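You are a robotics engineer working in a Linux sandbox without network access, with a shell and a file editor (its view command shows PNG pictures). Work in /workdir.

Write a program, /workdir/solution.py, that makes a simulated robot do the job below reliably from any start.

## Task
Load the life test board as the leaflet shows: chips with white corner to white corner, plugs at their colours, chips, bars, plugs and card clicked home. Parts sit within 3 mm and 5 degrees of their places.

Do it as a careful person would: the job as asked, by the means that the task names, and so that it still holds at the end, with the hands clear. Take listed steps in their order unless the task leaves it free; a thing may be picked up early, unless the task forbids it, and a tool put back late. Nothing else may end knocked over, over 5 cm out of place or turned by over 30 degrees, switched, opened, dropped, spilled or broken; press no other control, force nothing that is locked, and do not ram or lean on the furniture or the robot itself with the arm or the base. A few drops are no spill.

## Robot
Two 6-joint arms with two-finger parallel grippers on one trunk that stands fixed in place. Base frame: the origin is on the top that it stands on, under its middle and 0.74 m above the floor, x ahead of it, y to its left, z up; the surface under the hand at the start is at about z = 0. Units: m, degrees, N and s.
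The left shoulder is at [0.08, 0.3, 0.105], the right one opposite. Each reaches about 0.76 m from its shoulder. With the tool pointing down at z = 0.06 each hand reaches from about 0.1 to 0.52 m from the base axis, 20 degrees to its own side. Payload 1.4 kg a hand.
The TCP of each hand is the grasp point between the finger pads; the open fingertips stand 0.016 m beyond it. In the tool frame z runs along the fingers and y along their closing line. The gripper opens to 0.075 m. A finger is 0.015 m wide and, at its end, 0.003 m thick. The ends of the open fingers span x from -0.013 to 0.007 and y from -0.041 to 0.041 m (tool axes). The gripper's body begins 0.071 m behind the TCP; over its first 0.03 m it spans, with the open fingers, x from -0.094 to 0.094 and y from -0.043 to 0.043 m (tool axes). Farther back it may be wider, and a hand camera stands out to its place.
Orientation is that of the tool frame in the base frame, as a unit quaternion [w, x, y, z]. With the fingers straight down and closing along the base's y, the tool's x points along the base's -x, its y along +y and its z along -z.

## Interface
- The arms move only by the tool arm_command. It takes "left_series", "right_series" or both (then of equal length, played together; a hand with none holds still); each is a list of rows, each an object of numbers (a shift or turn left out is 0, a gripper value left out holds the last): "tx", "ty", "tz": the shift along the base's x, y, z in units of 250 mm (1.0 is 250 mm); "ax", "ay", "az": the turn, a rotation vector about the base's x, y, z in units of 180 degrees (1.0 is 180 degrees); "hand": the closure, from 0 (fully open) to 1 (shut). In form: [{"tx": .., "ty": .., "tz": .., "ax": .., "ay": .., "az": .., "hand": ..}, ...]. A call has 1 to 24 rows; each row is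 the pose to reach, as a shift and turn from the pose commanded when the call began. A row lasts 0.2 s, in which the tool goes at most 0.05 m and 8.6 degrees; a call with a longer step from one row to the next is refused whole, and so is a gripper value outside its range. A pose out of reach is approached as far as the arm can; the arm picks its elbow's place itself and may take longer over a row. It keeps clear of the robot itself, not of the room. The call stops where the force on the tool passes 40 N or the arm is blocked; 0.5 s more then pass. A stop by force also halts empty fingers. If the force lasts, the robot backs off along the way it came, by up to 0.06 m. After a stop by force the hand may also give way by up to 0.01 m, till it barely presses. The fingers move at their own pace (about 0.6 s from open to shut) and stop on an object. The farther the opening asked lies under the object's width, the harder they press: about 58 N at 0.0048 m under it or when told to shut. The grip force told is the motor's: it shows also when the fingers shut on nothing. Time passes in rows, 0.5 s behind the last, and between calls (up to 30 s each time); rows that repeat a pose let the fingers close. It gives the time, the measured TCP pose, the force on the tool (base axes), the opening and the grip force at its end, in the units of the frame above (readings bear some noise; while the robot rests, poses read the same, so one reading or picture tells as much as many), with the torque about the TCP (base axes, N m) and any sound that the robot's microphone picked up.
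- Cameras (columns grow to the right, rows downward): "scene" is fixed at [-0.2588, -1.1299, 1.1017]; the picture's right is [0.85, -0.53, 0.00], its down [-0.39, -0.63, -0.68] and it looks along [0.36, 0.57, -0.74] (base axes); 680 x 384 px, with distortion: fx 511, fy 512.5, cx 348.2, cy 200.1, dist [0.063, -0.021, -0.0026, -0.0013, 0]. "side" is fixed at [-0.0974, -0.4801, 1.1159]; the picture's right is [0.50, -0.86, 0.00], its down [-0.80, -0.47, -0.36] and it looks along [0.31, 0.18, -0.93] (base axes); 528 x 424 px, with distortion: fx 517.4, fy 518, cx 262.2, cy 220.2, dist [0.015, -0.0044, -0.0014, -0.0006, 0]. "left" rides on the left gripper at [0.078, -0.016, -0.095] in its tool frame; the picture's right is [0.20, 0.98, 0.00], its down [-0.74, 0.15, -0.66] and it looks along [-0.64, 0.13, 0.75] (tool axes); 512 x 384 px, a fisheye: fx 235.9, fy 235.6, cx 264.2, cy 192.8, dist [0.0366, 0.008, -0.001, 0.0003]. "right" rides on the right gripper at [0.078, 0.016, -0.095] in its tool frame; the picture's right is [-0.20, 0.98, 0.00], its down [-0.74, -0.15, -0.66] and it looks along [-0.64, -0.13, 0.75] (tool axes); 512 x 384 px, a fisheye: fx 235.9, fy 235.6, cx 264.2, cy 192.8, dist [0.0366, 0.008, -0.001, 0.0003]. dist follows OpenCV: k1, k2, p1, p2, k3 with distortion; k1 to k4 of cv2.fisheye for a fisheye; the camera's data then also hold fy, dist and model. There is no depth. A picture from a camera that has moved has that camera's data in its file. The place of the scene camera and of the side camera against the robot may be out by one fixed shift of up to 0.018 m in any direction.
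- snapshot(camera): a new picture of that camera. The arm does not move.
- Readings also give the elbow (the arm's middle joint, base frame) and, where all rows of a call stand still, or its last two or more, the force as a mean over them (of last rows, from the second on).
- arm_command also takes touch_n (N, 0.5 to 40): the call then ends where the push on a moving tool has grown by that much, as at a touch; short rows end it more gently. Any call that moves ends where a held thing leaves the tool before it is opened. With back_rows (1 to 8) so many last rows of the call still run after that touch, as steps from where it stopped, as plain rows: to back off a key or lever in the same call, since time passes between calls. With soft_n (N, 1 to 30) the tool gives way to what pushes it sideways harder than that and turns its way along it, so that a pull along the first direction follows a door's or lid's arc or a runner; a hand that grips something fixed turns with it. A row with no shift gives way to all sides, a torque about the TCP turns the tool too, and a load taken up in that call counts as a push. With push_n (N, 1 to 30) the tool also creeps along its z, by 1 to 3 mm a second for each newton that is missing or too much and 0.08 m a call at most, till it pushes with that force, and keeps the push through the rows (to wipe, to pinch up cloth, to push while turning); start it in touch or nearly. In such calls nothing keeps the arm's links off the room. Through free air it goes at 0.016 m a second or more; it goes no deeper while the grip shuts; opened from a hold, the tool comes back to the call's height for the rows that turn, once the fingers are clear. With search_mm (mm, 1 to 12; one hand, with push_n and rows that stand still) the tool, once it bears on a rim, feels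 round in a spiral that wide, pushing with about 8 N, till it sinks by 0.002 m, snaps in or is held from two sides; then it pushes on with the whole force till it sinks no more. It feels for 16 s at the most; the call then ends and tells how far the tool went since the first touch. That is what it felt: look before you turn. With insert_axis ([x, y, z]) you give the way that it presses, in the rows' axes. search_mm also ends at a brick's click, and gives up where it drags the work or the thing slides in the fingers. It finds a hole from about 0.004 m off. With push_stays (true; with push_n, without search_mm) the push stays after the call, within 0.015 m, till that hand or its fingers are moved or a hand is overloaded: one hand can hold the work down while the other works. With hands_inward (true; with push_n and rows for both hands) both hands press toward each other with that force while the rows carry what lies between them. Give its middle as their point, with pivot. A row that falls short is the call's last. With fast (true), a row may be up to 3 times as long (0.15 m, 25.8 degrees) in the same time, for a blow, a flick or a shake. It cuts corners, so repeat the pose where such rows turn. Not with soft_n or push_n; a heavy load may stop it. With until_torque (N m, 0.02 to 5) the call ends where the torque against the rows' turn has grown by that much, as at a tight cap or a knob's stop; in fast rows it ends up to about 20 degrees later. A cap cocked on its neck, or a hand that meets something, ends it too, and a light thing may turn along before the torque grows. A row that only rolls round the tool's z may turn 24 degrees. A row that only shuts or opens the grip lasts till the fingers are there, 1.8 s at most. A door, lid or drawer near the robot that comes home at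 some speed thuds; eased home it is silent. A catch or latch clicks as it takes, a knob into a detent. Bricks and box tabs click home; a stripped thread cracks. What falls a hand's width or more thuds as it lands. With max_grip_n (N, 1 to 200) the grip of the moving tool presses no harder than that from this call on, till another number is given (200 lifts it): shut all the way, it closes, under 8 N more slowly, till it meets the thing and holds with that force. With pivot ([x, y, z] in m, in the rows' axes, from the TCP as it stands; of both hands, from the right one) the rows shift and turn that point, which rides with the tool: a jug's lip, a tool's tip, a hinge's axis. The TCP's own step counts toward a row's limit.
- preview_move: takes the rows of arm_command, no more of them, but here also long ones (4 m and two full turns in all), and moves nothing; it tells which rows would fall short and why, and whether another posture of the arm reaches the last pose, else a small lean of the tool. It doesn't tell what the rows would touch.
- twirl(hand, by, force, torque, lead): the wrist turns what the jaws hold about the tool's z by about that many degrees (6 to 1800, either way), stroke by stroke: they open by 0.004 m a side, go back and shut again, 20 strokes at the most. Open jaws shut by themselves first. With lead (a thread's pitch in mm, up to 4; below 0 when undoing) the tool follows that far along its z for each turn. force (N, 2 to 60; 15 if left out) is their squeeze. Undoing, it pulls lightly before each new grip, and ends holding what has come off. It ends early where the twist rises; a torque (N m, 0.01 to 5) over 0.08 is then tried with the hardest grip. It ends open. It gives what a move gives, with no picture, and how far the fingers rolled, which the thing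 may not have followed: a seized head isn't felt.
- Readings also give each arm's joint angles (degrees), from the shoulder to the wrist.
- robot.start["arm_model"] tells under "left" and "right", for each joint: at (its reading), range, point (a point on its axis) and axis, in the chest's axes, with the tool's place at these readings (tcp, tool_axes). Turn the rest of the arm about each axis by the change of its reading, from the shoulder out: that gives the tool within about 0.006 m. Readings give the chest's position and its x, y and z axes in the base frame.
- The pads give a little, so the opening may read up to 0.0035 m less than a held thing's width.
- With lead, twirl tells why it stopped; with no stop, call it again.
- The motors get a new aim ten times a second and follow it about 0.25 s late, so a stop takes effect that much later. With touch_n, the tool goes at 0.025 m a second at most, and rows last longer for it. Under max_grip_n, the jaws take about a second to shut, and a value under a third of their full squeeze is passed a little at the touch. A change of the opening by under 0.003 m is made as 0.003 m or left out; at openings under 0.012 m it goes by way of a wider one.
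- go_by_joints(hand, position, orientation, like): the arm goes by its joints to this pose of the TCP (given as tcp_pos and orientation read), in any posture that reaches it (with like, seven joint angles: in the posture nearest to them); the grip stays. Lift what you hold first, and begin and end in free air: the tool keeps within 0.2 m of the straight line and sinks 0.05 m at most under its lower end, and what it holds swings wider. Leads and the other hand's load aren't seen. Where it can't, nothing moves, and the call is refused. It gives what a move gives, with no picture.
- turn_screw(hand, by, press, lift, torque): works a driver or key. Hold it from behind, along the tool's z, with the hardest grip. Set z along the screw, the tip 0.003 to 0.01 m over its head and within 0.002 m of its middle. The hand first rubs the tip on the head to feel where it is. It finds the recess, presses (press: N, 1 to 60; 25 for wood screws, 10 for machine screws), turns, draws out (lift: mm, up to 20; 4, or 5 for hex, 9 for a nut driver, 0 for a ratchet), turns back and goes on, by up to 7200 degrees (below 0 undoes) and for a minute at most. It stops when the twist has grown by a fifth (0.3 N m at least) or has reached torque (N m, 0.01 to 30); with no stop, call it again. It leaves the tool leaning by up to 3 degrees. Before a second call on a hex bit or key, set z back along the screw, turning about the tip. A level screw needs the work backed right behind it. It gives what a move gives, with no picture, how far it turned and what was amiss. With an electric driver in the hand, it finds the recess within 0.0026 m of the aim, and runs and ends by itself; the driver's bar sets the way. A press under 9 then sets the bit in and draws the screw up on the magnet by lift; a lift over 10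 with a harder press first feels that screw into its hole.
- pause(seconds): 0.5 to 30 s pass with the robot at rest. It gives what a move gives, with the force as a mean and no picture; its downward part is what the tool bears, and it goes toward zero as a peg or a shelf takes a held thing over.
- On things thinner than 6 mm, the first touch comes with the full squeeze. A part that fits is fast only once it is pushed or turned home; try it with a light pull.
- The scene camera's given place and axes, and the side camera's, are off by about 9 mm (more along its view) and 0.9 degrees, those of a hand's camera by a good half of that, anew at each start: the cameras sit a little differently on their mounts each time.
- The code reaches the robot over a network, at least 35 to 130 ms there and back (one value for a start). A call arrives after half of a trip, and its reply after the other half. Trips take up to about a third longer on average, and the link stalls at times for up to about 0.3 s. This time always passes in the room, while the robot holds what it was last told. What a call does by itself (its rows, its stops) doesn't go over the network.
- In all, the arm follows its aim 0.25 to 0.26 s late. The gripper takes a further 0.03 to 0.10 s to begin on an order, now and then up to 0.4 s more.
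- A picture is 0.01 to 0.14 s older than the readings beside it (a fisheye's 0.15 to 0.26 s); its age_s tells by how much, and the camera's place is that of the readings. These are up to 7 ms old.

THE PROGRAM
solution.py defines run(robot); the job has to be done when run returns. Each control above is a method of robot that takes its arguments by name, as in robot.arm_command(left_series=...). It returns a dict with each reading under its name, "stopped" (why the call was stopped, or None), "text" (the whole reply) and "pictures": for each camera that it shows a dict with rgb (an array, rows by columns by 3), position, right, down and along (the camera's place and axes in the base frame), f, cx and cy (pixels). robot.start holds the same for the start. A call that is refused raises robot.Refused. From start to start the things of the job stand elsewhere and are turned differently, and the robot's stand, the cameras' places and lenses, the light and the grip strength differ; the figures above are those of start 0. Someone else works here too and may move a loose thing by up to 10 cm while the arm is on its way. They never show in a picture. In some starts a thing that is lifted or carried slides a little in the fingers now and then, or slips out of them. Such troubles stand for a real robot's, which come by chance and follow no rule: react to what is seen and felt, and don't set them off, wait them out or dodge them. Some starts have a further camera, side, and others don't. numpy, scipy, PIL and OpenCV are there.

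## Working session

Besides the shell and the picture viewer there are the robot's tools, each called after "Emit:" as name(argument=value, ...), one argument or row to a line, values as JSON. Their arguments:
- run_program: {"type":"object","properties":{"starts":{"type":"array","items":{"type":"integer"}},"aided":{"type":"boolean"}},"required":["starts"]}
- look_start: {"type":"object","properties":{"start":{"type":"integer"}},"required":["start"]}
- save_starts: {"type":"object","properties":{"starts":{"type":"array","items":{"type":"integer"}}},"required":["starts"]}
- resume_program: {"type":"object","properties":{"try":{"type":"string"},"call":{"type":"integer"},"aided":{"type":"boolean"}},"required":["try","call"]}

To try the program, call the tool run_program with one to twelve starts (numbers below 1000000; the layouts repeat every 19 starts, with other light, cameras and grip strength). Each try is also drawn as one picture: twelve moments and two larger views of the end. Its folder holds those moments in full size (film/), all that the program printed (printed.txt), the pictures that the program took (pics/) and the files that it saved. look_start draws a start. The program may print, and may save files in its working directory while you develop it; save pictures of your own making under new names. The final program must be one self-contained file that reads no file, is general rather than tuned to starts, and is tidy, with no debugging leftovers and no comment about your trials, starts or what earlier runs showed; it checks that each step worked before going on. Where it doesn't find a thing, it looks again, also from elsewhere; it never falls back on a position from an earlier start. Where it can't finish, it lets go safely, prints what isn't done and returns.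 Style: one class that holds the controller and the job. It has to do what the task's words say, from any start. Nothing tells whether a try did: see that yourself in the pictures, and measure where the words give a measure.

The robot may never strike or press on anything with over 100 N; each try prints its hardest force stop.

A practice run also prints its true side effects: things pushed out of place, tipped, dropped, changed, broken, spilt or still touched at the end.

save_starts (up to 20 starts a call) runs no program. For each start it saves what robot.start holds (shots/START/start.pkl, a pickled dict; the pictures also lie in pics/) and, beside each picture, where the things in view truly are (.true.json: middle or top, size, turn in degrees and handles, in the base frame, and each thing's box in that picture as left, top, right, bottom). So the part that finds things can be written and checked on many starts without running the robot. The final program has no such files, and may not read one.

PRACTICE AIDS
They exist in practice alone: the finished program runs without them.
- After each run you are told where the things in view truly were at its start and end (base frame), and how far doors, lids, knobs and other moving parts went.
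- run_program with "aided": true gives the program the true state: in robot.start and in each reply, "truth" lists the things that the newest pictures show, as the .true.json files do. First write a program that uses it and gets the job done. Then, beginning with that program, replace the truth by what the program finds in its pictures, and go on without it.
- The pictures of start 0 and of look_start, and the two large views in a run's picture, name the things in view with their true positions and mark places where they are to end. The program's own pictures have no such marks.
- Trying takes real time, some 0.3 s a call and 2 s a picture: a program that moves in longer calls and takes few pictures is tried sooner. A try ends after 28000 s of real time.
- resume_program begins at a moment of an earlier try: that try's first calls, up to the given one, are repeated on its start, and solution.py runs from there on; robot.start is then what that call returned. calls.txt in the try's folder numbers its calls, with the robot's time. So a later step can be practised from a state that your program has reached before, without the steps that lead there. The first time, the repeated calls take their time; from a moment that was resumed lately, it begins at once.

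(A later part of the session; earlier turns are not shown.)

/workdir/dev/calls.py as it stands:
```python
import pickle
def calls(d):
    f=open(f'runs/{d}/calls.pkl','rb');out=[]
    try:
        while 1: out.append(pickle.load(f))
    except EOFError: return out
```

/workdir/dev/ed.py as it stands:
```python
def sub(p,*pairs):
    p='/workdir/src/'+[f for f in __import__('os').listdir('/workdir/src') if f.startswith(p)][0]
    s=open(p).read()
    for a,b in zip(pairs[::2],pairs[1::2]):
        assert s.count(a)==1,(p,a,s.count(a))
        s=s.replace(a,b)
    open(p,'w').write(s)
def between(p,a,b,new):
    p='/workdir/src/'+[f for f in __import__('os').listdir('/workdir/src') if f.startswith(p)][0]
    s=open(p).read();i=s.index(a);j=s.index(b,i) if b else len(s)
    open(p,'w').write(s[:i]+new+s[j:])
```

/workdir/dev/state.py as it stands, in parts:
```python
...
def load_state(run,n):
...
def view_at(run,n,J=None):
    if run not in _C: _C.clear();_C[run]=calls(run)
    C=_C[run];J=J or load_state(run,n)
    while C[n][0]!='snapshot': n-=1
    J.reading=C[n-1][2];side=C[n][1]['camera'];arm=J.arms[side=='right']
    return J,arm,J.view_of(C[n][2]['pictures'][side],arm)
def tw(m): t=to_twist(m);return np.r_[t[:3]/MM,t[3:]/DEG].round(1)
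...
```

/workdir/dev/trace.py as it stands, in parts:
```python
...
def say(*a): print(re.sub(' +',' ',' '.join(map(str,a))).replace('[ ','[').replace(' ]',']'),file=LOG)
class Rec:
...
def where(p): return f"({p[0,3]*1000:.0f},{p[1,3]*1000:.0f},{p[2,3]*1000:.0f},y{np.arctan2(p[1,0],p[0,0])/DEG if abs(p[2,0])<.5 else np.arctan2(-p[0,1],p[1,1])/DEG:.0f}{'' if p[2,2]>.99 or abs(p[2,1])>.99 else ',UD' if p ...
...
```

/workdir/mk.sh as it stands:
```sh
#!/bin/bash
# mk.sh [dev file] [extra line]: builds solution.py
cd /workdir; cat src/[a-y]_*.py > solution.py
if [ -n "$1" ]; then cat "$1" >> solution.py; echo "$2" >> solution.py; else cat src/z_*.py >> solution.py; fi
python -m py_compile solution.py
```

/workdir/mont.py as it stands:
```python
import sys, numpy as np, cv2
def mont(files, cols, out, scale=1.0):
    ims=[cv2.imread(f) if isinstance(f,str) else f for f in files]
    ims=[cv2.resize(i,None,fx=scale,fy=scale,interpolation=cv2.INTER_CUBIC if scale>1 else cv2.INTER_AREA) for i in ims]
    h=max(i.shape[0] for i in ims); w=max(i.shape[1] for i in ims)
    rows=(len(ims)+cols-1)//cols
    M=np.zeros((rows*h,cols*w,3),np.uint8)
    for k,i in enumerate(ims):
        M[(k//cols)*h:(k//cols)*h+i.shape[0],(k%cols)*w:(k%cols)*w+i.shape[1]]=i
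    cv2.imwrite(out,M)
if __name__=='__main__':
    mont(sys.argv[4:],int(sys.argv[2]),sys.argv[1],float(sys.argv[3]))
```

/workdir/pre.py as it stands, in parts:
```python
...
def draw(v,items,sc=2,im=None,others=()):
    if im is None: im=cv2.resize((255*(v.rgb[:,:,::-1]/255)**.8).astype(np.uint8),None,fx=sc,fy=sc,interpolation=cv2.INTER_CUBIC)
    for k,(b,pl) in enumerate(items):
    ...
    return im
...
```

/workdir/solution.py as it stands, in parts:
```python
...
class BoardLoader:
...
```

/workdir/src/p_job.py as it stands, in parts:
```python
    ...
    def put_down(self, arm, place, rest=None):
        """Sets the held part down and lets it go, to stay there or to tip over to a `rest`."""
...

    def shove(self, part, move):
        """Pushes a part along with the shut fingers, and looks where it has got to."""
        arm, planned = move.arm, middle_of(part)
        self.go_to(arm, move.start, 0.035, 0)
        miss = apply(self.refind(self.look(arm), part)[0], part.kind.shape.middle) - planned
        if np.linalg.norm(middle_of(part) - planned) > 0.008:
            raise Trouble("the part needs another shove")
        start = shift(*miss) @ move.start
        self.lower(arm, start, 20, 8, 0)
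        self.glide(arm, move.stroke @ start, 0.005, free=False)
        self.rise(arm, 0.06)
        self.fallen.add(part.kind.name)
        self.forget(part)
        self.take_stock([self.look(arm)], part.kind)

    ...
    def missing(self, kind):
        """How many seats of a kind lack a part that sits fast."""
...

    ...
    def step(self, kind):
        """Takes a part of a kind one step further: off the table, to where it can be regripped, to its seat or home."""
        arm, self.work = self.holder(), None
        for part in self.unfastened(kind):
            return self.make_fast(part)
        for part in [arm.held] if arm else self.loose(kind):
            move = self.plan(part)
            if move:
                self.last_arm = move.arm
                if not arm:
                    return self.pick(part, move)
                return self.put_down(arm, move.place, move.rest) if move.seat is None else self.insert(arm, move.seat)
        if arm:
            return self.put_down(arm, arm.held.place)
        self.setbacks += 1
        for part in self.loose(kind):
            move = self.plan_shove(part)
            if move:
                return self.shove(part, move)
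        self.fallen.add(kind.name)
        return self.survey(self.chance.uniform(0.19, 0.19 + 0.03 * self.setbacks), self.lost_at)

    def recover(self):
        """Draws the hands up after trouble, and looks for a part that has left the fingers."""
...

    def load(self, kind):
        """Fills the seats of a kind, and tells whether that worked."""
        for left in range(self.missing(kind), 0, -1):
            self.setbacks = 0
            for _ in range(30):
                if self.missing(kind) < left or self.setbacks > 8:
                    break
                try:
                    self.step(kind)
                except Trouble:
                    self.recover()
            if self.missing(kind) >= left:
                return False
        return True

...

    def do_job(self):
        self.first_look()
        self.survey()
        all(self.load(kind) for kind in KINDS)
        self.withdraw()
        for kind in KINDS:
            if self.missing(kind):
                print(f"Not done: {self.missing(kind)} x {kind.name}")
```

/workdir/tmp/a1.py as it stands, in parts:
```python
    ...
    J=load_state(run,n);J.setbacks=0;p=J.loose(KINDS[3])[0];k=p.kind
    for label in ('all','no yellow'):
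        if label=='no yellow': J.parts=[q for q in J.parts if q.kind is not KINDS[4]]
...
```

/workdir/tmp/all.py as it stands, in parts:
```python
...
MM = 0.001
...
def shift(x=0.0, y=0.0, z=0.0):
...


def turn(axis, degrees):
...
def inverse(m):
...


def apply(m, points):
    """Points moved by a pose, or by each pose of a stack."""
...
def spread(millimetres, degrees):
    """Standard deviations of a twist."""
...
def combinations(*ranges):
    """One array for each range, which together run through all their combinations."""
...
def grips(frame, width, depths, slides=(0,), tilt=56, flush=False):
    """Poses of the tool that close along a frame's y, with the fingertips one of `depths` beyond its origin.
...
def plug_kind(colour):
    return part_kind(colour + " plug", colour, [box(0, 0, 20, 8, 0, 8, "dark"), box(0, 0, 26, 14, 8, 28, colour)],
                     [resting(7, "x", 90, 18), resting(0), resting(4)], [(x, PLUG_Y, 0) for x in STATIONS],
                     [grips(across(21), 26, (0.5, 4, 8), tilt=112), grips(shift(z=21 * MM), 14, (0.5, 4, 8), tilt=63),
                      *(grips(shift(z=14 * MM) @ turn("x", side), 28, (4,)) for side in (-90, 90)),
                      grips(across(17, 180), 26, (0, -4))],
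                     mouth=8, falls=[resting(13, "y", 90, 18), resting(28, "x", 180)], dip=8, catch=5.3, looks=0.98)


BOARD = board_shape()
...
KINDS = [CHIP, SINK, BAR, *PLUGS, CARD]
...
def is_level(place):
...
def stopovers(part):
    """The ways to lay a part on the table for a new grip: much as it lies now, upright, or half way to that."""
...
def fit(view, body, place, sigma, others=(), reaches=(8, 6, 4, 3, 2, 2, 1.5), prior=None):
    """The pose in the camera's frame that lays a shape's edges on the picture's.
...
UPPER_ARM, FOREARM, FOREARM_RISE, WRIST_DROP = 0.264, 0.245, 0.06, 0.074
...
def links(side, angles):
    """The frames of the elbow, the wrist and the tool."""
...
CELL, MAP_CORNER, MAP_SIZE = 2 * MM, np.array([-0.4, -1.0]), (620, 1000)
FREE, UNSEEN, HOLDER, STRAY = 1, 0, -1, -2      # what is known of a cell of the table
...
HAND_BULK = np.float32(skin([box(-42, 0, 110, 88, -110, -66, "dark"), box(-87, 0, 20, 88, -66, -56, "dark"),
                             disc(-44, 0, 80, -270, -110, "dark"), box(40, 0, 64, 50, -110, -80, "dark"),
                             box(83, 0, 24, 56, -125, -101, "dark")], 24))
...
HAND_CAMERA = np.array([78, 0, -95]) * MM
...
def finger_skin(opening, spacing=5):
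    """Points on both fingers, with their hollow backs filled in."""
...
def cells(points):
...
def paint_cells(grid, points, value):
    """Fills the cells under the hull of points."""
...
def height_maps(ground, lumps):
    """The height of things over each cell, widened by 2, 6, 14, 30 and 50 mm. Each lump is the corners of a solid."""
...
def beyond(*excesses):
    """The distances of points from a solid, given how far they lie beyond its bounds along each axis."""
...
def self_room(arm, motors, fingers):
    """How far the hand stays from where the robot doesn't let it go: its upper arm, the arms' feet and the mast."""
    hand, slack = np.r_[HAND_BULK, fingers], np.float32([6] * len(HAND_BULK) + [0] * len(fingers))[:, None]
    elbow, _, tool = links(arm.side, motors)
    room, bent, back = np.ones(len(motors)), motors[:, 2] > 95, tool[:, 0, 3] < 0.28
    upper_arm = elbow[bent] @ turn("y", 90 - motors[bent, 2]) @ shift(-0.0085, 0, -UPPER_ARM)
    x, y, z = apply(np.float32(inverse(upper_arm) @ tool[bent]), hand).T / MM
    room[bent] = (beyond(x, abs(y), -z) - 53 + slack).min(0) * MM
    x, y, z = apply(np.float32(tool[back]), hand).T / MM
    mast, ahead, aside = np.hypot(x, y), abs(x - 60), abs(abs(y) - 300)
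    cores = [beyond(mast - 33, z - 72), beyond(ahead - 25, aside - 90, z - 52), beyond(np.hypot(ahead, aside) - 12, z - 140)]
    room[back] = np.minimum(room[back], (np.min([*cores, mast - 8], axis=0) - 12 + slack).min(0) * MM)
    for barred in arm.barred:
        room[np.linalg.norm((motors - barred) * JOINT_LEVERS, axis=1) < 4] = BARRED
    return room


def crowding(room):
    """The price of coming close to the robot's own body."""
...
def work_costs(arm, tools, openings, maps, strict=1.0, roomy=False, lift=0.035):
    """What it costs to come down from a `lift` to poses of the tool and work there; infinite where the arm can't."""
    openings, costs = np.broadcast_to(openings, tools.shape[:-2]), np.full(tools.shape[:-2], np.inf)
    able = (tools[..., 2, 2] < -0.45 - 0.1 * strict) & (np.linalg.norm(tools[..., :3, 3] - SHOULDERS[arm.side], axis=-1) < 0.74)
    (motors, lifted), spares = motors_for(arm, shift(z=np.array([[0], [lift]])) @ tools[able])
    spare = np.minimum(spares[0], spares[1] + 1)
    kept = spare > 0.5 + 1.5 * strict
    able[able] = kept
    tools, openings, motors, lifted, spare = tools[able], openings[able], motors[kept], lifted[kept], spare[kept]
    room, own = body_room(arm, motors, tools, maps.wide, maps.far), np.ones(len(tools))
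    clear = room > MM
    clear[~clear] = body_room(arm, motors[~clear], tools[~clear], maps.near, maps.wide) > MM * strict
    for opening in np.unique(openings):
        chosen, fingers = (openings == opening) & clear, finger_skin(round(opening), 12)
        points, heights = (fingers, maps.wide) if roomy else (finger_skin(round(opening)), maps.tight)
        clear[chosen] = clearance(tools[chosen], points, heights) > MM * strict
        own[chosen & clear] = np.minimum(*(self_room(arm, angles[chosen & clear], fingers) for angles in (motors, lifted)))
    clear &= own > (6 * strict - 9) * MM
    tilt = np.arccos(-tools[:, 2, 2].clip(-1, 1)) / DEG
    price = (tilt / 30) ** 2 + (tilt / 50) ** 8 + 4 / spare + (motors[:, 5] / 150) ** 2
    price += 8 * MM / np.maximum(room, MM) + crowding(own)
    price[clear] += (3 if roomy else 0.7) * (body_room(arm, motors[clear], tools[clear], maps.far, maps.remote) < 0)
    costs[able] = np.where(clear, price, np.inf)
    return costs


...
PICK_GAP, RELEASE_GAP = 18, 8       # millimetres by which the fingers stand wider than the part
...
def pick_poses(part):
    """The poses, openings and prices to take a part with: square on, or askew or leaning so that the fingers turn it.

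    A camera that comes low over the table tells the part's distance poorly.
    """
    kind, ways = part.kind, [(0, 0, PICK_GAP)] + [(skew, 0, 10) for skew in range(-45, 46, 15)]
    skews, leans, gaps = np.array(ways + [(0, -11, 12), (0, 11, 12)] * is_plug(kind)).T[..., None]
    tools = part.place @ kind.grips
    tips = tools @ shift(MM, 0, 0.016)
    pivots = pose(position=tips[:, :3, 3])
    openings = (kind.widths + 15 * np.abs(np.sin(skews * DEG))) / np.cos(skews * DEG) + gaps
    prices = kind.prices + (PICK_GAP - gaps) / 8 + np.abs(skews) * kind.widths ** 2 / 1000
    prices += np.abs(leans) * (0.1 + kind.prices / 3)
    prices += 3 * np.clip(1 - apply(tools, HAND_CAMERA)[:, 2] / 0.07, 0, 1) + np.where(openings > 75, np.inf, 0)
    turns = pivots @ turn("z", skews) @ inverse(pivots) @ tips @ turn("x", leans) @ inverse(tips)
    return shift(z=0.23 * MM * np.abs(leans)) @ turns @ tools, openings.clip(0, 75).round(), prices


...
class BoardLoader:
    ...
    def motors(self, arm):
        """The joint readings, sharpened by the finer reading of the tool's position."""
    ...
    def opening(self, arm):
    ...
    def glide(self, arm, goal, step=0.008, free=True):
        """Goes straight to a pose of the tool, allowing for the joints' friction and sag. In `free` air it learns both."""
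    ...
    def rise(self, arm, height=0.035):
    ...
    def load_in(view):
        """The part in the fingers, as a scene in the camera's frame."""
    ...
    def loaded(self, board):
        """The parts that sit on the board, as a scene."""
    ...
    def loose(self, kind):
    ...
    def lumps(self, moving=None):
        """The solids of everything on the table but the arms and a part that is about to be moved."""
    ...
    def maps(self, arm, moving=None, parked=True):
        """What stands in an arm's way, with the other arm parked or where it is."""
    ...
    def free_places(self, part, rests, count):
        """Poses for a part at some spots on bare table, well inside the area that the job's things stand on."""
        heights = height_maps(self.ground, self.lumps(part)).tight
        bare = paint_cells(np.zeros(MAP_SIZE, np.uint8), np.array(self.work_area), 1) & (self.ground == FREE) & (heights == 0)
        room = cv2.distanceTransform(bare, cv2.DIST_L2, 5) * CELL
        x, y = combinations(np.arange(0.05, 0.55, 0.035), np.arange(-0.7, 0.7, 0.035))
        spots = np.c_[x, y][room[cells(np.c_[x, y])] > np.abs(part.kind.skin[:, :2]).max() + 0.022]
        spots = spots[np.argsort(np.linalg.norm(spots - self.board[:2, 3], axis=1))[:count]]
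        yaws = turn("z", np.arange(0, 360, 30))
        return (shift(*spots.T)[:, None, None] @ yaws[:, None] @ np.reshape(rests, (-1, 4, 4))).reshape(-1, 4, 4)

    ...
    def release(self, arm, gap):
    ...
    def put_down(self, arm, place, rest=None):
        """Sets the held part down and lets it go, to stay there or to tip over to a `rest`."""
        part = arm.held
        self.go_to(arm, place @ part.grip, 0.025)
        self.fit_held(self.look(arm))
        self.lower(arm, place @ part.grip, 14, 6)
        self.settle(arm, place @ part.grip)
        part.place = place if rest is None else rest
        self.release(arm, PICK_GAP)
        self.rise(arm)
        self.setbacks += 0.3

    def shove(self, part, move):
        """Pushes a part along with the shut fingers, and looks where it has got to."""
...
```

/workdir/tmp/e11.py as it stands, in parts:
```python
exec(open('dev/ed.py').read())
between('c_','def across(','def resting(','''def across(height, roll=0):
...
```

```bash
cd /workdir && cat > tmp/a2.py <<'EOF'
exec(open('pre.py').read()); exec(open('dev/state.py').read())
def parts_room(arm,q,op):
    f=finger_skin(round(op),5);hand=np.r_[HAND_BULK,f];slack=np.r_[[6]*len(HAND_BULK),[0]*len(f)]
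    elbow,wr,tool=links(arm.side,q);ua=elbow@turn('y',90-q[2])@shift(-.0085,0,-UPPER_ARM)
    x,y,z=apply(inverse(ua)@tool,hand).T/MM;R={'upper':beyond(x,abs(y),-z)-53+slack}
    x,y,z=apply(tool,hand).T/MM;mast,ahead,aside=np.hypot(x,y),abs(x-60),abs(abs(y)-300)
    R.update(mfoot=beyond(mast-33,z-72)-12+slack,plate=beyond(ahead-25,aside-90,z-52)-12+slack,col=beyond(np.hypot(ahead,aside)-12,z-140)-12+slack,mast=mast-20+slack)
    k=sorted(R,key=lambda k:R[k].min())[:2]
    return ' | '.join(f"{a} {R[a].min():.1f} at {(hand[R[a].argmin()]/MM).round()} w{np.round([x[R[a].argmin()],y[R[a].argmin()],z[R[a].argmin()]])}" for a in k)
for run in sys.argv[1:]:
    C=calls(run)
    for n,c in list(enumerate(C))[1:]:
        name,k,o=c
        if name=='arm_command' and isinstance(o,dict) and "robot's body" in o['text']:
            J=load_state(run,n);J.reading=o;arm=J.arms['right_series' in k];q=J.motors(arm)
            print(run[-3:],n,arm.side[0],q.round(),round(J.opening(arm)),'bias',arm.bias[:3].round(1),'oth',J.motors(J.arms[arm is J.arms[0]])[:3].round(),parts_room(arm,q+arm.bias,J.opening(arm)))
EOF
python tmp/a2.py 039_start196 036_start158 036_start164 034_start147 | sed -E 's/ +/ /g; s/\. / /g; s/\.\]/]/g'
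```

```text
196 935 l [ -78 39 68 71 100 -109] 38 bias [-0 -0.3 -0.1] oth [-119 27 62] plate 5.6 at [ 7 -22 16] w[ 88 -193 56] | col 67.2 at [ 72 -25 -80] w[ 50 -219 162]
196 939 l [ -76 38 71 67 107 -107] 38 bias [-0 -0.3 -0.1] oth [-119 27 62] plate 2.5 at [ 7 -22 16] w[ 85 -197 58] | col 71.0 at [ 72 -25 -80] w[ 58 -217 169]
196 947 l [ -83 31 79 59 90 -113] 41 bias [-0 -0.3 -0.1] oth [-119 27 62] plate 2.2 at [ 7 -23 16] w[ 85 -198 59] | col 77.3 at [ 72 -25 -80] w[ 27 -213 158]
196 958 r [ 72 -15 134 71 98 44] 40 bias [ 0.2 -0.2 0.1] oth [122 27 59] plate 0.2 at [ 7 -22 16] w[ 96 -205 49] | upper 35.2 at [ 7 -39 -38] w[ 100 -208 105]
196 966 r [ 64 -21 140 64 91 36] 46 bias [ 0.2 -0.2 0.1] oth [122 27 59] plate 2.0 at [ 7 -23 16] w[ 97 -202 32] | upper 21.7 at [ 72 -25 -80] w[ 40 -230 129]
196 976 l [ -81 41 62 76 94 -111] 41 bias [-0 -0.3 -0.1] oth [-119 27 62] plate 6.1 at [ 7 -23 16] w[ 89 -194 58] | col 63.5 at [ 72 -25 -80] w[ 39 -224 159]
196 983 l [ -74 37 76 61 113 -105] 41 bias [-0 -0.3 -0.1] oth [-119 27 62] plate 2.1 at [ 7 -23 16] w[ 86 -198 59] | col 80.0 at [ 72 -25 -80] w[ 69 -209 173]
196 993 r [ 59 -15 134 70 87 31] 46 bias [ 0.2 -0.2 0.1] oth [122 28 57] plate 1.5 at [ 7 -23 16] w[ 98 -206 49] | upper 22.5 at [ 95 -28 -101] w[ 37 -239 178]
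158 543 l [ -78 39 68 70 100 -108] 38 bias [ 0 -0.2 -0.4] oth [-122 27 62] plate 4.8 at [ 7 -22 16] w[ 93 -195 53] | col 64.5 at [ 72 -25 -80] w[ 53 -220 159]
158 551 l [ -83 31 79 59 89 -112] 38 bias [ 0 -0.2 -0.4] oth [-122 27 62] plate 4.3 at [ 7 -22 16] w[ 88 -197 61] | col 77.2 at [ 72 -25 -80] w[ 29 -213 159]
158 555 l [ -76 37 70 67 106 -107] 38 bias [ 0 -0.2 -0.4] oth [-122 27 62] plate 9.6 at [ 7 -22 16] w[ 89 -200 71] | col 75.9 at [ 72 -25 -80] w[ 59 -217 181]
158 559 l [ -81 41 60 77 95 -111] 38 bias [ 0 -0.2 -0.4] oth [-122 27 62] plate 8.8 at [ 7 -22 16] w[ 87 -197 68] | col 65.2 at [ 72 -25 -80] w[ 39 -226 170]
158 634 l [-93 41 82 60 52 85] 25 bias [ 0 -0.1 -0.1] oth [-122 28 61] plate 28.3 at [-90 39 -60] w[ 71 -170 39] | mfoot 53.4 at [ -97 -44 -110] w[ 33 -86 72]
164 139 l [ -3 -9 135 57 88 3] 58 bias [ 0.1 0 -0.1] oth [-122 28 61] upper 15.8 at [ 95 -28 -101] w[126 278 139] | col 51.2 at [ 95 -28 -101] w[126 278 139]
164 663 l [-94 43 82 60 41 87] 25 bias [-0.1 -0.2 -0.1] oth [-123 28 60] plate 32.2 at [-90 39 -60] w[ 77 -166 31] | mfoot 51.2 at [ -97 -44 -110] w[ 38 -82 61]
147 715 r [82 49 53 40 83 -6] 13 bias [ 0.1 -0.1 0.2] oth [123 28 61] col 18.2 at [-57 31 -54] w[101 292 146] | plate 21.5 at [ 7 11 6] w[118 279 58]
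147 730 l [-63 -21 141 76 80 27] 0 bias [ 0.1 0.3 -0.3] oth [-123 29 59] upper 2.5 at [ 13 -44 -66] w[ 89 255 133] | plate 26.9 at [-39 -13 -15] w[121 221 68]
147 745 r [82 49 51 44 83 -6] 0 bias [-0 0.1 -0.5] oth [122 28 60] col 25.9 at [-57 23 -48] w[108 292 150] | plate 28.5 at [ 7 3 16] w[125 279 60]
147 756 r [84 50 49 44 93 8] 0 bias [ 0 -0.3 -0.1] oth [122 28 60] col 27.0 at [-42 23 -48] w[109 289 146] | plate 30.3 at [ 7 3 16] w[125 285 65]
147 922 r [82 49 53 40 83 -6] 13 bias [ 0 -0.3 -0.1] oth [123 28 61] col 19.8 at [-57 29 -48] w[103 296 146] | plate 23.3 at [ 7 10 12] w[120 283 59]
147 935 r [84 49 50 43 93 8] 0 bias [-0.1 -0.2 -0.3] oth [123 28 61] col 27.0 at [-42 23 -48] w[109 288 146] | plate 29.9 at [ 7 4 12] w[124 281 68]
147 946 r [84 49 51 42 93 8] 0 bias [-0 -0.2 -0.2] oth [123 28 61] col 26.1 at [-42 23 -48] w[108 288 146] | plate 29.0 at [ 7 3 16] w[124 285 64]
```

```bash
cd /workdir && cat > tmp/e1.py <<'EOF'
exec(open('dev/ed.py').read())
sub('g_', "beyond(ahead - 25, aside - 90, z - 52)", "beyond(ahead - 27, aside - 94, z - 58)")
sub('c_', """                      *(grips(shift(z=14 * MM) @ turn("x", side), 28, (4,)) for side in (-90, 90)),
""", """                      *(grips(shift(z=14 * MM) @ turn("x", side) @ turn("z", yaw), width, (4,))
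                        for side in (-90, 90) for yaw, width in ((0, 28), (90, 26))),
""")
EOF
python tmp/e1.py; ./mk.sh dev/trace.py; cat pre.py; sed -i "s/for label in ('all','no yellow')/for label in ('all',)/" tmp/a1.py; python tmp/a1.py; python tmp/why.py 039_start200:806:1 039_start196:665:1 039_start196:725:1
```

```text
import sys,glob,pickle,time,json; sys.path.insert(0,'/workdir')
_src=''.join(open(_f).read() for _f in sorted(glob.glob('/workdir/src/[a-z]_*.py')))
open('/workdir/tmp/all.py','w').write(_src)
exec(compile(_src,'/workdir/tmp/all.py','exec'))
from mont import mont
np.set_printoptions(precision=3,suppress=True,linewidth=170,legacy='1.25')
camT=camera_place
PCOL=dict(table=(150,130,90),green=(0,160,0),metal=(160,190,190),brown=(130,60,20),blue=(0,60,255),dark=(0,0,0),white=(255,255,255),red=(255,0,0),yellow=(255,255,0),orange=(255,130,0),purple=(200,0,200),paper=(200,200,160))
def paintimg(v):
    C=np.array([PCOL[n] for n in PAINTS],float)
    return (np.einsum("khw,kc->hwc",v.shares/255,C)+(1-v.shares.sum(0)/255).clip(0)[...,None]*np.array([0,255,255])).astype(np.uint8)[:,:,::-1]
def draw(v,items,sc=2,im=None,others=()):
    if im is None: im=cv2.resize((255*(v.rgb[:,:,::-1]/255)**.8).astype(np.uint8),None,fx=sc,fy=sc,interpolation=cv2.INTER_CUBIC)
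    for k,(b,pl) in enumerate(items):
        e=visible_edges(v,b,pl,[x for j,x in enumerate(items) if j!=k]+list(others))
        for u,l in zip(project(v,apply(pl,b.points[e.index])),e.lone):
            cv2.circle(im,tuple(int(t) for t in np.round(((u+.5)*sc-.5)*16)),14,(255,0,255) if l else (255,255,0),-1,cv2.LINE_AA,4)
    return im
_mv=make_view
def make_view(picture,place):
    v=_mv(picture,place);v.rgb=picture['rgb'].astype(np.float32);return v
039_start196 all [  86. -172.    7.] [array([ 0.4, -4.1, -1.5]), array([-7.9,  0.1, -0.2])]
   left 26 30.0 n 16 open 49.0 [-85.  25. 101.  18.  96.   3.] own [5.5]
   left 28 22.6 n 6 open 38.0 [ -76.   39.   78.   58.  107. -107.] own [-1.3]
   right 26 26.7 n 15 open 41.0 [ 87.  -2. 136.  61.  95. -16.] own [0.6]
   right 28 24.7 n 9 open 40.0 [ 73. -11. 140.  61.  98.  45.] own [-2.]
036_start158 all [  86. -173.    7.] [array([-0.4, -2.8, -0.6]), array([-8., -1., -1.])]
   left 26 34.5 n 17 open 62.0 [-83.  26.  99.  21. 106.  17.] own [16.1]
   left 28 25.5 n 6 open 38.0 [ -78.   41.   73.   63.  100. -109.] own [-2.]
   right 26 30.0 n 13 open 41.0 [ 87.  -2. 136.  62.  95. -16.] own [-0.7]
   right 28 27.6 n 8 open 43.0 [ 63.  -2. 136.  62.  86.  19.] own [0.6]
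038_start177 all [  86. -172.    7.] [array([ 0.6, -3.7,  0. ]), array([-7.8,  0.1, -0.3])]
   left 26 29.8 n 16 open 49.0 [-85.  25. 101.  19.  96.   3.] own [5.7]
   left 28 24.1 n 6 open 40.0 [ -83.   33.   86.   51.   90. -113.] own [-1.6]
   right 26 25.0 n 15 open 41.0 [ 87.  -2. 136.  61.  94. -16.] own [1.1]
   right 28 26.0 n 9 open 40.0 [ 73. -11. 140.  61.  98.  45.] own [-2.3]
039_start200:806:1 heat sink [305.  90.  22.] picks [31 15] final [0 0] spots 0 loose [('ye', [140, -358, 7], 0.58)]
039_start196:665:1 heat sink [ 410. -325.   13.] picks [ 0 18] final [0 0] spots 0 loose [('pa', [296, -315, 32], 0.44), ('cl', [426, -243, 6], 0.5)]
039_start196:725:1 heat sink [ 439. -404.   13.] picks [ 0 13] final [0 0] spots 0 loose [('pa', [296, -315, 32], 0.44), ('cl', [426, -243, 6], 0.5)]
```

```bash
cd /workdir && cat > tmp/a3.py <<'EOF'
exec(open('pre.py').read()); exec(open('dev/state.py').read())
ims=[]
for a in sys.argv[1:]:
    run,n,ki=a.split(':');J=load_state(run,int(n));p=J.loose(KINDS[int(ki)])[0]
    H=height_maps(J.ground,J.lumps(p)).tight;area=paint_cells(np.zeros(MAP_SIZE,np.uint8),np.array(J.work_area),1)
    im=np.dstack([np.uint8(np.clip(H/.08,0,1)**.5*255)]*3);im[(J.ground==HOLDER)]=(255,0,0);im[(J.ground==STRAY)]=(0,0,255);im[(J.ground==UNSEEN)&(H==0)]=(40,110,40)
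    im[(area==0)&(im.sum(-1)==0)]=(60,30,60);im[cells(apply(p.place,p.kind.skin))]=(0,255,255)
    ims.append(im[120:560,100:850][::-1,::-1])
cv2.imwrite('tmp/o.png',np.vstack(ims))
EOF
python tmp/a3.py 039_start200:806:1 039_start196:665:1
```

```text
(no output)
```

View /workdir/tmp/o.png

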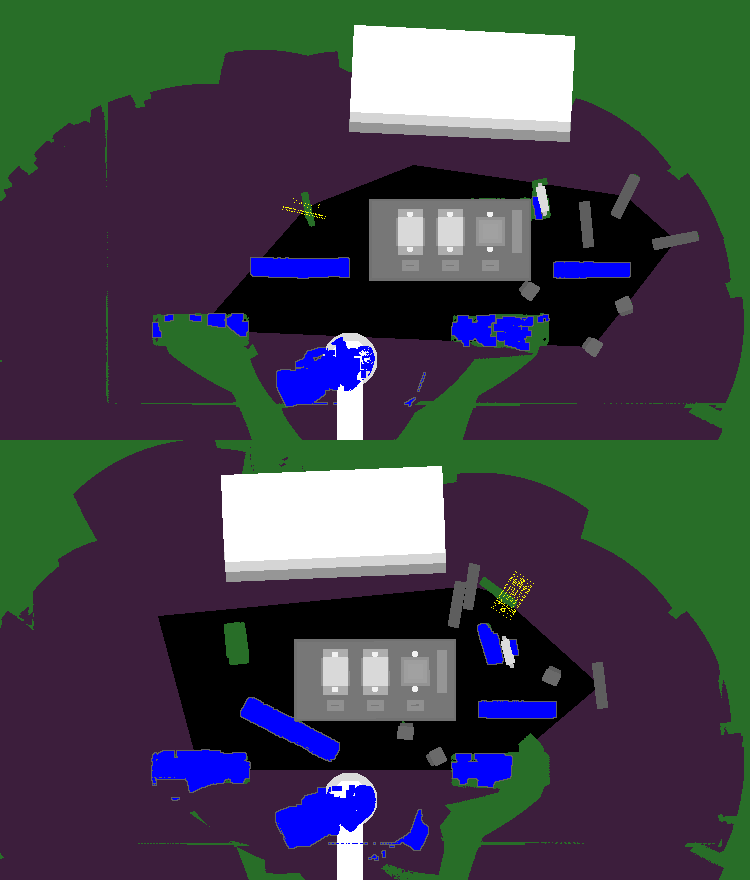

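```bash
cd /workdir && python - <<'EOF'
import cv2,numpy as np
ims=[cv2.resize(cv2.imread(f'runs/{r}/film/00_0s.png'),(480,300)) for r in ('039_start195','039_start204','039_start190','039_start200')]
cv2.imwrite('tmp/o.png',np.vstack([np.hstack(ims[:2]),np.hstack(ims[2:])]))
EOF
```

```text
(no output)
```

View /workdir/tmp/o.png

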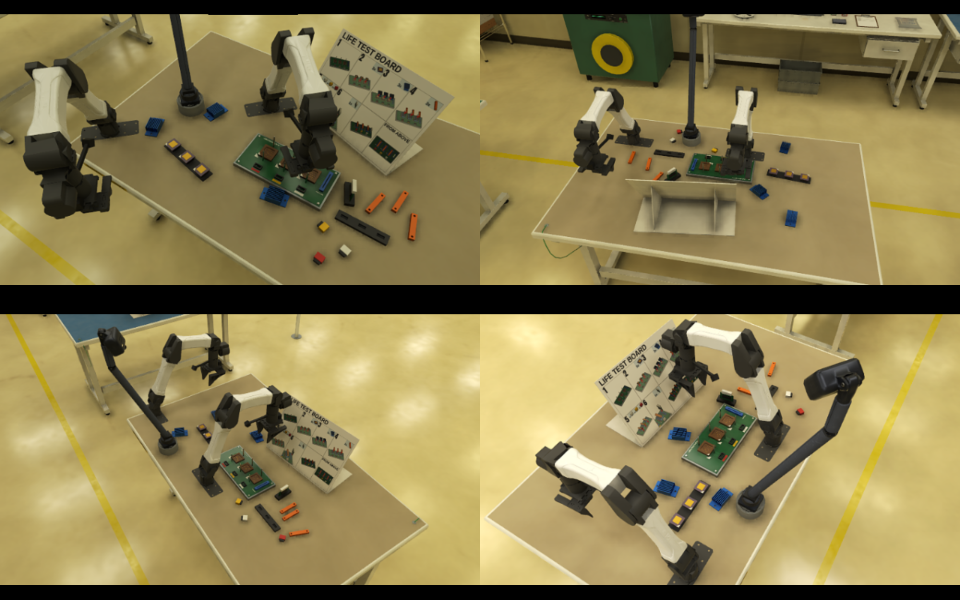

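```bash
cd /workdir && cat > tmp/e1.py <<'EOF'
exec(open('dev/ed.py').read())
sub('o_', """        heights = height_maps(self.ground, self.lumps(part)).tight
        bare = paint_cells(np.zeros(MAP_SIZE, np.uint8), np.array(self.work_area), 1) & (self.ground == FREE) & (heights == 0)
""", """        heights, area = height_maps(self.ground, self.lumps(part)).tight, apply(inverse(self.board), self.work_area)
        corners = apply(self.board, np.transpose(combinations(*zip(area.min(0), area.max(0)))))
        bare = paint_cells(np.zeros(MAP_SIZE, np.uint8), corners, 1) & (self.ground == FREE) & (heights == 0)
""")
sub('p_', """        self.release(arm, PICK_GAP)
        self.rise(arm)
""", """        self.release(arm, PICK_GAP)
        if not is_level(place):
            self.glide(arm, self.tool(arm) @ shift(z=-0.015), free=False)
        self.rise(arm)
""")
EOF
python tmp/e1.py; python tmp/why.py 039_start200:806:1 039_start196:665:1; grep -h "board isn't seen" runs/039_start19[07]/trace.txt runs/03[4-7]*/trace.txt | cut -c1-110; grep -l "board isn't seen" runs/03[0-7]*/trace.txt
```

```text
039_start200:806:1 heat sink [305.  90.  22.] picks [31 15] final [376 366] spots 2 loose [('ye', [140, -358, 7], 0.58)]
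039_start196:665:1 heat sink [ 410. -325.   13.] picks [ 0 18] final [376 374] spots 5 loose [('pa', [296, -315, 32], 0.44), ('cl', [426, -243, 6], 0.5)]
#1761 TROUBLE Trouble("the board isn't seen") < load step insert enter gauge touch_down over_seat see_board
#1914 TROUBLE Trouble("the board isn't seen") < load step insert enter gauge touch_down over_seat see_board
#1921 TROUBLE Trouble("the board isn't seen") < load step insert enter gauge touch_down over_seat see_board
#1947 TROUBLE Trouble("the board isn't seen") < load step insert enter gauge touch_down over_seat see_board
#1927 TROUBLE Trouble("the board isn't seen") < load step insert enter gauge touch_down over_seat see_board
#1943 TROUBLE Trouble("the board isn't seen") < load step insert enter gauge touch_down over_seat see_board
#1973 TROUBLE Trouble("the board isn't seen") < load step insert enter gauge touch_down over_seat see_board
#1980 TROUBLE Trouble("the board isn't seen") < load step insert enter gauge touch_down over_seat see_board
#558 TROUBLE Trouble("the board isn't seen") < load step insert over_seat see_board
#571 TROUBLE Trouble("the board isn't seen") < load step insert enter touch_down over_seat see_board
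runs/030_start100/trace.txt
runs/031_start125/trace.txt
runs/031_start128/trace.txt
runs/036_start157/trace.txt
```

```bash
cd /workdir && cat > tmp/a4.py <<'EOF'
exec(open('pre.py').read()); exec(open('dev/state.py').read())
ims=[]
for a in sys.argv[1:]:
    run,n=a.split(':');J,arm,v=view_at(run,int(n));place=inverse(v.place)@J.board
    f=fit(v,BOARD,place,spread(10,2),J.loaded(place)+J.load_in(v),(10,8,6,4,3,2,2,1.5))
    print(a,f.count,round(f.matched,2),tw(inverse(place)@f.place),'cam z',v.place[2,3].round(3))
    ims.append(draw(v,[(BOARD,f.place)],1,others=J.loaded(f.place)+J.load_in(v)))
cv2.imwrite('tmp/o.png',np.vstack([np.hstack(ims[:2]),np.hstack(ims[2:4])]))
EOF
python tmp/a4.py 039_start190:1761 039_start197:1927 036_start157:558 036_start157:571
```

```text
039_start190:1761 21 0.83 [-0.4  1.3 -0.1  0.2 -0.7 -0.2] cam z 0.087
039_start197:1927 22 0.72 [ 0.2 -2.1 -1.1  0.1 -0.1 -0. ] cam z 0.091
036_start157:558 213 0.39 [ 1.2  0.6  0.2 -0.5 -0.5  0.1] cam z 0.088
036_start157:571 189 0.35 [ 1.4  0.1  0.4 -0.6 -0.6  0.2] cam z 0.096
```

View /workdir/tmp/o.png

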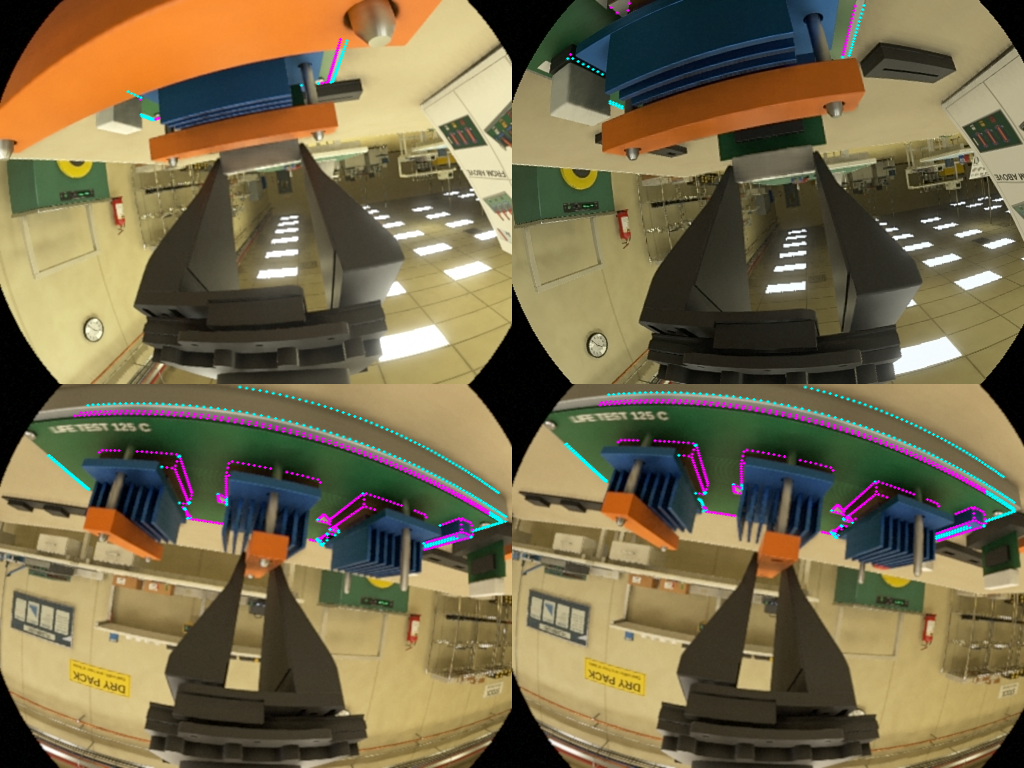

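```bash
cd /workdir && cat tmp/t15.py | head -40; cat > tmp/e1.py <<'EOF'
exec(open('dev/ed.py').read())
sub('g_', '''    """The poses, openings and prices to take a part with: square on, or askew or leaning so that the fingers turn it.

    A camera that comes low over the table tells the part's distance poorly.
    """
''', '''    """The poses, openings and prices to take a part with: square on, or askew or leaning so that the fingers turn it."""
''',
"""    prices += np.abs(leans) * (0.1 + kind.prices / 3)
    prices += 3 * np.clip(1 - apply(tools, HAND_CAMERA)[:, 2] / 0.07, 0, 1) + np.where(openings > 75, np.inf, 0)
""", """    prices += np.abs(leans) * (0.1 + kind.prices / 3) + np.where(openings > 75, np.inf, 0)
""",
'''    """What it costs to come down from a `lift` to poses of the tool and work there; infinite where the arm can't."""
''', '''    """What it costs to come down from a `lift` to poses of the tool and work there; infinite where the arm can't.

    Dear are a tilted hand, joints near their limits, little room, and a camera so low that it sees the work edge on.
    """
''',
"""    price += 8 * MM / np.maximum(room, MM) + crowding(own)
""", """    price += 8 * MM / np.maximum(room, MM) + crowding(own) + 3 * np.clip(1 - tools[:, 2, :3] @ HAND_CAMERA / 0.045, 0, 1)
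""")
between('p_', "    def load(self, kind):", "    def do_job(self):", '''    def attempt(self, action, subject):
        try:
            action(subject)
        except Trouble:
            self.recover()

    def load(self, kind):
        """Fills the seats of a kind, and tells whether that worked."""
        for left in range(self.missing(kind), 0, -1):
            self.setbacks = 0
            for _ in range(40):
                if self.missing(kind) >= left and self.setbacks < 13:
                    self.attempt(self.step, kind)
            if self.missing(kind) >= left:
                return False
        return True

    def withdraw(self):
        """Lays down whatever is still held, and takes the hands away."""
        for arm in self.arms * 4:
            if arm.held:
                self.attempt(self.lay_aside, arm)
        for arm in self.arms:
            self.attempt(self.park, arm)

''')
sub('p_', "return self.put_down(arm, arm.held.place)", "return self.lay_aside(arm)", "0.19 + 0.03 * self.setbacks", "0.19 + 0.02 * self.setbacks",
'''    def shove(self, part, move):''', '''    def lay_aside(self, arm):
        """Puts the held part back where it was, or wherever that is easier."""
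        part = arm.held
        places = np.r_[[part.place], self.free_places(part, stopovers(part), 20)]
        costs = work_costs(arm, places @ part.grip, part.width + PICK_GAP, self.maps(arm, part), 0, roomy=True)
        self.put_down(arm, places[np.argmin(costs + self.chance.random(len(places)))])

    def shove(self, part, move):''')
EOF
cp -r src tmp/src_before; python tmp/e1.py; sed -n '/def attempt/,$p' src/p_job.py
```

```text
exec(open("dev/off.py").read())
K={k.name:k for k in KINDS}
BO={5:(.36,.276,45),6:(.24,-.05,-90),12:(.24,-.05,-90),10:(.24,-.2,-90),13:(.24,-.2,-90),11:(.2,.2,-90),14:(.2,.2,-90),15:(.2,.2,-90)}
LF={5:(.218,.593,24),12:(.523,.053,-89),13:(.538,-.077,-92)}
def world(s,dx=0,dy=0):
    S=pickle.load(open(f'shots/{s}/start.pkl','rb'));J=BoardLoader(Fake(S));D=shift(dx,dy)
    x,y,a=BO.get(s,(.24,-.35,-90));J.board=D@shift(x,y)@turn('z',a)
    J.ground[:]=FREE;J.labels=np.eye(3)[::-1];pts=[]
    if s in LF: J.leaflet=D@shift(*LF[s][:2])@turn('z',LF[s][2])
    for t in truth(s):
        P=D@shift(*t['centre'][:2])@turn('z',t['yaw'])
        if 'leaf' in t['name']: J.leaflet=P;continue
        pts.append(t['centre'])
        if t['name'] in NAME:
            k=K[NAME[t['name']]];rest=k.rests[0] if 'plug' not in k.name else k.rests[0] if t['tilt'] else k.rests[2]
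            J.parts.append(Record(kind=k,place=P@rest,seat=None))
        else:
            g=paint_cells(np.zeros(MAP_SIZE,np.uint8),apply(P,box(0,0,*np.array(t['size'][:2])*1000,0,1,'dark').corners),1);J.ground[g>0]=HOLDER
    J.work_area=np.r_[pts,apply(J.board,BOARD.corners),list(SHOULDERS.values())]
    for a in J.arms:
        a.parking=lookout(a,(124 if a.side=="left" else -124) if not(s==5 and a.side=='left') else 28,.35 if not(s==5 and a.side=='left') else .19)
    return J
def tilt(T): return round(np.arccos(np.clip(-T[2,2],-1,1))/DEG)
def simulate(J):
    out=[]
    for k in KINDS:
        for p in [p for p in J.parts if p.kind is k]:
            txt=k.name[:2]+':'
            for step in range(5):
                m=J.plan(p)
                if not m: txt+='FAIL(%.0f,%.0f)'%tuple(p.place[:2,3]/MM);break
                txt+=f"{m.arm.side[0].upper()}{tilt(p.place@m.grip)}{'s' if apart(m.start,m.grip)[1]>5 else ''}>{tilt(m.place@m.grip)}"+(f"({m.price:.0f})" if step==0 else '')
                if step==0: first=m.price
                p.place=m.place if m.seat is not None else m.rest
                if m.seat is not None: p.seat=m.seat;break
            if 'FAIL' in txt or first>(20 if 'plug' in k.name else 12): out.append(txt)
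    return ' '.join(out)
if __name__=='__main__':
  for s in map(int,sys.argv[1:]):
    J=world(s);t0=time.time()
    def attempt(self, action, subject):
        try:
            action(subject)
        except Trouble:
            self.recover()

    def load(self, kind):
        """Fills the seats of a kind, and tells whether that worked."""
        for left in range(self.missing(kind), 0, -1):
            self.setbacks = 0
            for _ in range(40):
                if self.missing(kind) >= left and self.setbacks < 13:
                    self.attempt(self.step, kind)
            if self.missing(kind) >= left:
                return False
        return True

    def withdraw(self):
        """Lays down whatever is still held, and takes the hands away."""
        for arm in self.arms * 4:
            if arm.held:
                self.attempt(self.lay_aside, arm)
        for arm in self.arms:
            self.attempt(self.park, arm)

    def do_job(self):
        self.first_look()
        self.survey()
        all(self.load(kind) for kind in KINDS)
        self.withdraw()
        for kind in KINDS:
            if self.missing(kind):
                print(f"Not done: {self.missing(kind)} x {kind.name}")
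```

```bash
cd /workdir && (timeout 560 python tmp/t15.py 0 1 2 3 4 5 6 7 8 9 > tmp/p1.txt 2>&1 &) ; timeout 560 python tmp/t15.py 10 11 12 13 14 15 16 17 18 > tmp/p2.txt 2>&1; sleep 15; cat tmp/p1.txt tmp/p2.txt | cut -c1-220
```

```text
0 13 wh:R0>0(22)L49>41R7>7 ye:R0>0(23)R49>41R0>0
1 13 ye:R35>55(21)R0>0 re:R0>0(23)R49>41R0>0
2 13 ye:R0>0(25)R49>41R0>0
3 13 ye:R0>0(23)R49>41R0>0 re:R7>7(24)R49>41R0>0
4 13 re:R0>0(23)R49>41R0>0
5 13 cl:L34s>34(31) cl:L41s>41(30) wh:L49s>41(27)L7>7 ye:L7>7(23)R49>41L0>0 re:L49s>41(31)L0>0
6 13 wh:R0s>0(28)R49>41R0>0 re:R0>0(22)R49>41R0>0
7 13 re:R7>7(23)R49>41R0>0
8 13 wh:R0>0(22)R49>41R0>0
9 13 wh:R0>0(22)L49>41R0>0 ye:R35>55(20)R0>0
10 13 ye:R14s>14(35)R49>41R0>0
11 13 wh:R49>41(23)L7>7 ye:L35>55(21)L0>0 re:R14>14(38)R49>41R34>34
12 13 wh:R0s>0(31)R49>41R7>7 ye:R35>55(20)R7>7 re:R0>0(22)R49>41R7>7
13 13 ye:R0>0(23)L49>41R0>0
14 13 ye:L0s>0(25)R49>41L0>0 re:R49s>41(36)R34>34
15 13 wh:L0>0(23)R49>41L0>0 ye:L0>0(22)R49>41L0>0 re:R14>14(35)R49>41R34>34
16 13 re:R14>14(24)R49>41R0>0
17 13 wh:R0>0(22)R49>41R0>0
18 13 wh:R0>0(22)R49>41R0>0 ye:R35>55(29)R0>0 re:R0>0(23)R49>41R0>0
```

```bash
cd /workdir && cat res.py; sed -n '926,929p' runs/039_start196/calls.txt | cut -c1-150
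```

```text
"""res.py RUN n [extra]: builds a solution that goes on from the saved state"""
import sys,pickle,base64,subprocess
run,n=sys.argv[1],int(sys.argv[2]);f=open(f'runs/{run}/states.pkl','rb');best=None
try:
    while 1:
        k,b=pickle.load(f)
        if k<=n and (not best or k>best[0]): best=(k,b)
except EOFError: pass
subprocess.run(['./mk.sh','dev/trace.py'])
open('solution.py','a').write(f'''
def run(robot):
    import base64
    u=pickle.Unpickler(io.BytesIO(zlib.decompress(base64.b64decode({base64.b64encode(best[1])!r}))));u.persistent_load=lambda i:KINDS[i]
    J=BoardLoader.__new__(BoardLoader);J.__dict__.update(u.load());J.robot=Rec(robot);J.robot.n={best[0]}
    for _ in range({best[0]}): pickle.dump(('none',{{}},{{}}),J.robot.f)
    for a in J.arms: a.friction=np.minimum(a.friction,[1,.4,1,1,1,1])
    try: PREP(J);all(J.load(k) for k in KINDS);J.withdraw()
    except Exception: say('CRASH',traceback.format_exc()[-700:].replace('\\n','|'));print('CRASH')
    say('END cpu',round(time.process_time()),'missing',[J.missing(k) for k in KINDS])
def PREP(J): pass
'''+(sys.argv[3] if len(sys.argv)>3 else '')+'\n')
print('call',best[0])
926 1509.7 s arm_command
927 1511.2 s arm_command
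928 1519.7 s arm_command
929 1521.6 s arm_command
```

```bash
cd /workdir && cat > res2.py <<'EOF'
"""res2.py RUN:n:kind ...: builds a solution that goes on from whichever saved state fits, for one kind"""
import sys,pickle,base64,subprocess
S=[]
for a in sys.argv[1:]:
    run,n,ki=a.split(':');n=int(n);f=open(f'runs/{run}/states.pkl','rb');best=None
    try:
        while 1:
            k,b=pickle.load(f)
            if k<=n and (not best or k>best[0]): best=(k,b)
    except EOFError: pass
    t=float(next(l for l in open(f'runs/{run}/calls.txt') if l.split()[0]==str(best[0])).split()[1])
    S.append((t,best[0],int(ki),base64.b64encode(best[1])));print(run,'call',best[0],t)
subprocess.run(['./mk.sh','dev/trace.py'])
open('solution.py','a').write(f'''
def run(robot):
    import base64
    t,n,ki,b=min({S!r},key=lambda s:abs(s[0]-robot.start['t']))
    u=pickle.Unpickler(io.BytesIO(zlib.decompress(base64.b64decode(b))));u.persistent_load=lambda i:KINDS[i]
    J=BoardLoader.__new__(BoardLoader);J.__dict__.update(u.load());J.robot=Rec(robot);J.robot.n=n
    for _ in range(n): pickle.dump(('none',{{}},{{}}),J.robot.f)
    try: J.load(KINDS[ki]);J.withdraw()
    except Exception: say('CRASH',traceback.format_exc()[-700:].replace('\\n','|'));print('CRASH')
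    say('END cpu',round(time.process_time()),'missing',[J.missing(k) for k in KINDS])
''')
EOF
python res2.py 039_start196:927:3 039_start197:1129:2 039_start200:715:1 039_start197:1861:6
```

```text
039_start196 call 927 1511.2
039_start197 call 1129 1667.7
039_start200 call 715 967.5
039_start197 call 1861 2787.7
```

Emit:
resume_program(
  try="039_start196",
  call=927,
  aided=true,
)

```text
start 196: the program ran to its end; ended at 1787 s after 150 calls; force stops 0; side effects: none; picture: runs/040_start196/film.png
truly, at the start (base frame, m): heat sink middle [0.368, 0.386, 0.013], turned -139.0 degrees; heat sink middle [0.314, 0.227, 0.013], turned -84.0 degrees; heat sink middle [0.378, -0.048, 0.013], turned -69.0 degrees; ceramic chip middle [0.177, 0.187, 0.017], turned -118.0 degrees; clamp bar middle [0.39, -0.215, 0.006], turned -99.0 degrees; red load plug middle [0.249, -0.404, 0.007], turned -116.0 degrees; ceramic chip middle [0.141, 0.121, 0.017], turned -118.0 degrees; clamp bar middle [0.412, -0.296, 0.006], turned -36.0 degrees; yellow load plug middle [0.137, -0.11, 0.007], turned -95.0 degrees; ceramic chip middle [0.106, 0.055, 0.017], turned -118.0 degrees; clamp bar middle [0.228, -0.5, 0.006], turned 97.0 degrees; white load plug middle [0.085, -0.171, 0.007], turned 29.0 degrees; pattern card middle [0.311, -0.28, 0.032], turned -72.0 degrees; card block middle [0.31, -0.279, 0.007], turned -72.0 degrees; plug carrier middle [0.18, -0.335, 0.005], turned -90.0 degrees; board leaflet middle [0.559, 0.037, 0.133], turned -89.0 degrees
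truly, at the end (base frame, m): heat sink middle [0.255, 0.03, 0.045], turned -90.0 degrees; heat sink middle [0.255, -0.05, 0.045], turned -90.0 degrees; heat sink middle [0.44, -0.375, 0.013], turned 69.0 degrees; ceramic chip middle [0.256, 0.03, 0.028], turned -90.0 degrees; clamp bar middle [0.256, 0.03, 0.064], turned -90.0 degrees; red load plug middle [0.249, -0.404, 0.007], turned -116.0 degrees; ceramic chip middle [0.256, -0.05, 0.028], turned -90.0 degrees; clamp bar middle [0.256, -0.05, 0.064], turned -90.0 degrees; yellow load plug middle [0.137, -0.11, 0.007], turned -95.0 degrees; ceramic chip middle [0.256, -0.13, 0.028], turned -90.0 degrees; clamp bar middle [0.256, -0.13, 0.064], turned 90.0 degrees; white load plug middle [0.189, -0.13, 0.033], turned 90.0 degrees; pattern card middle [0.3, -0.33, 0.005], turned -78.0 degrees
```

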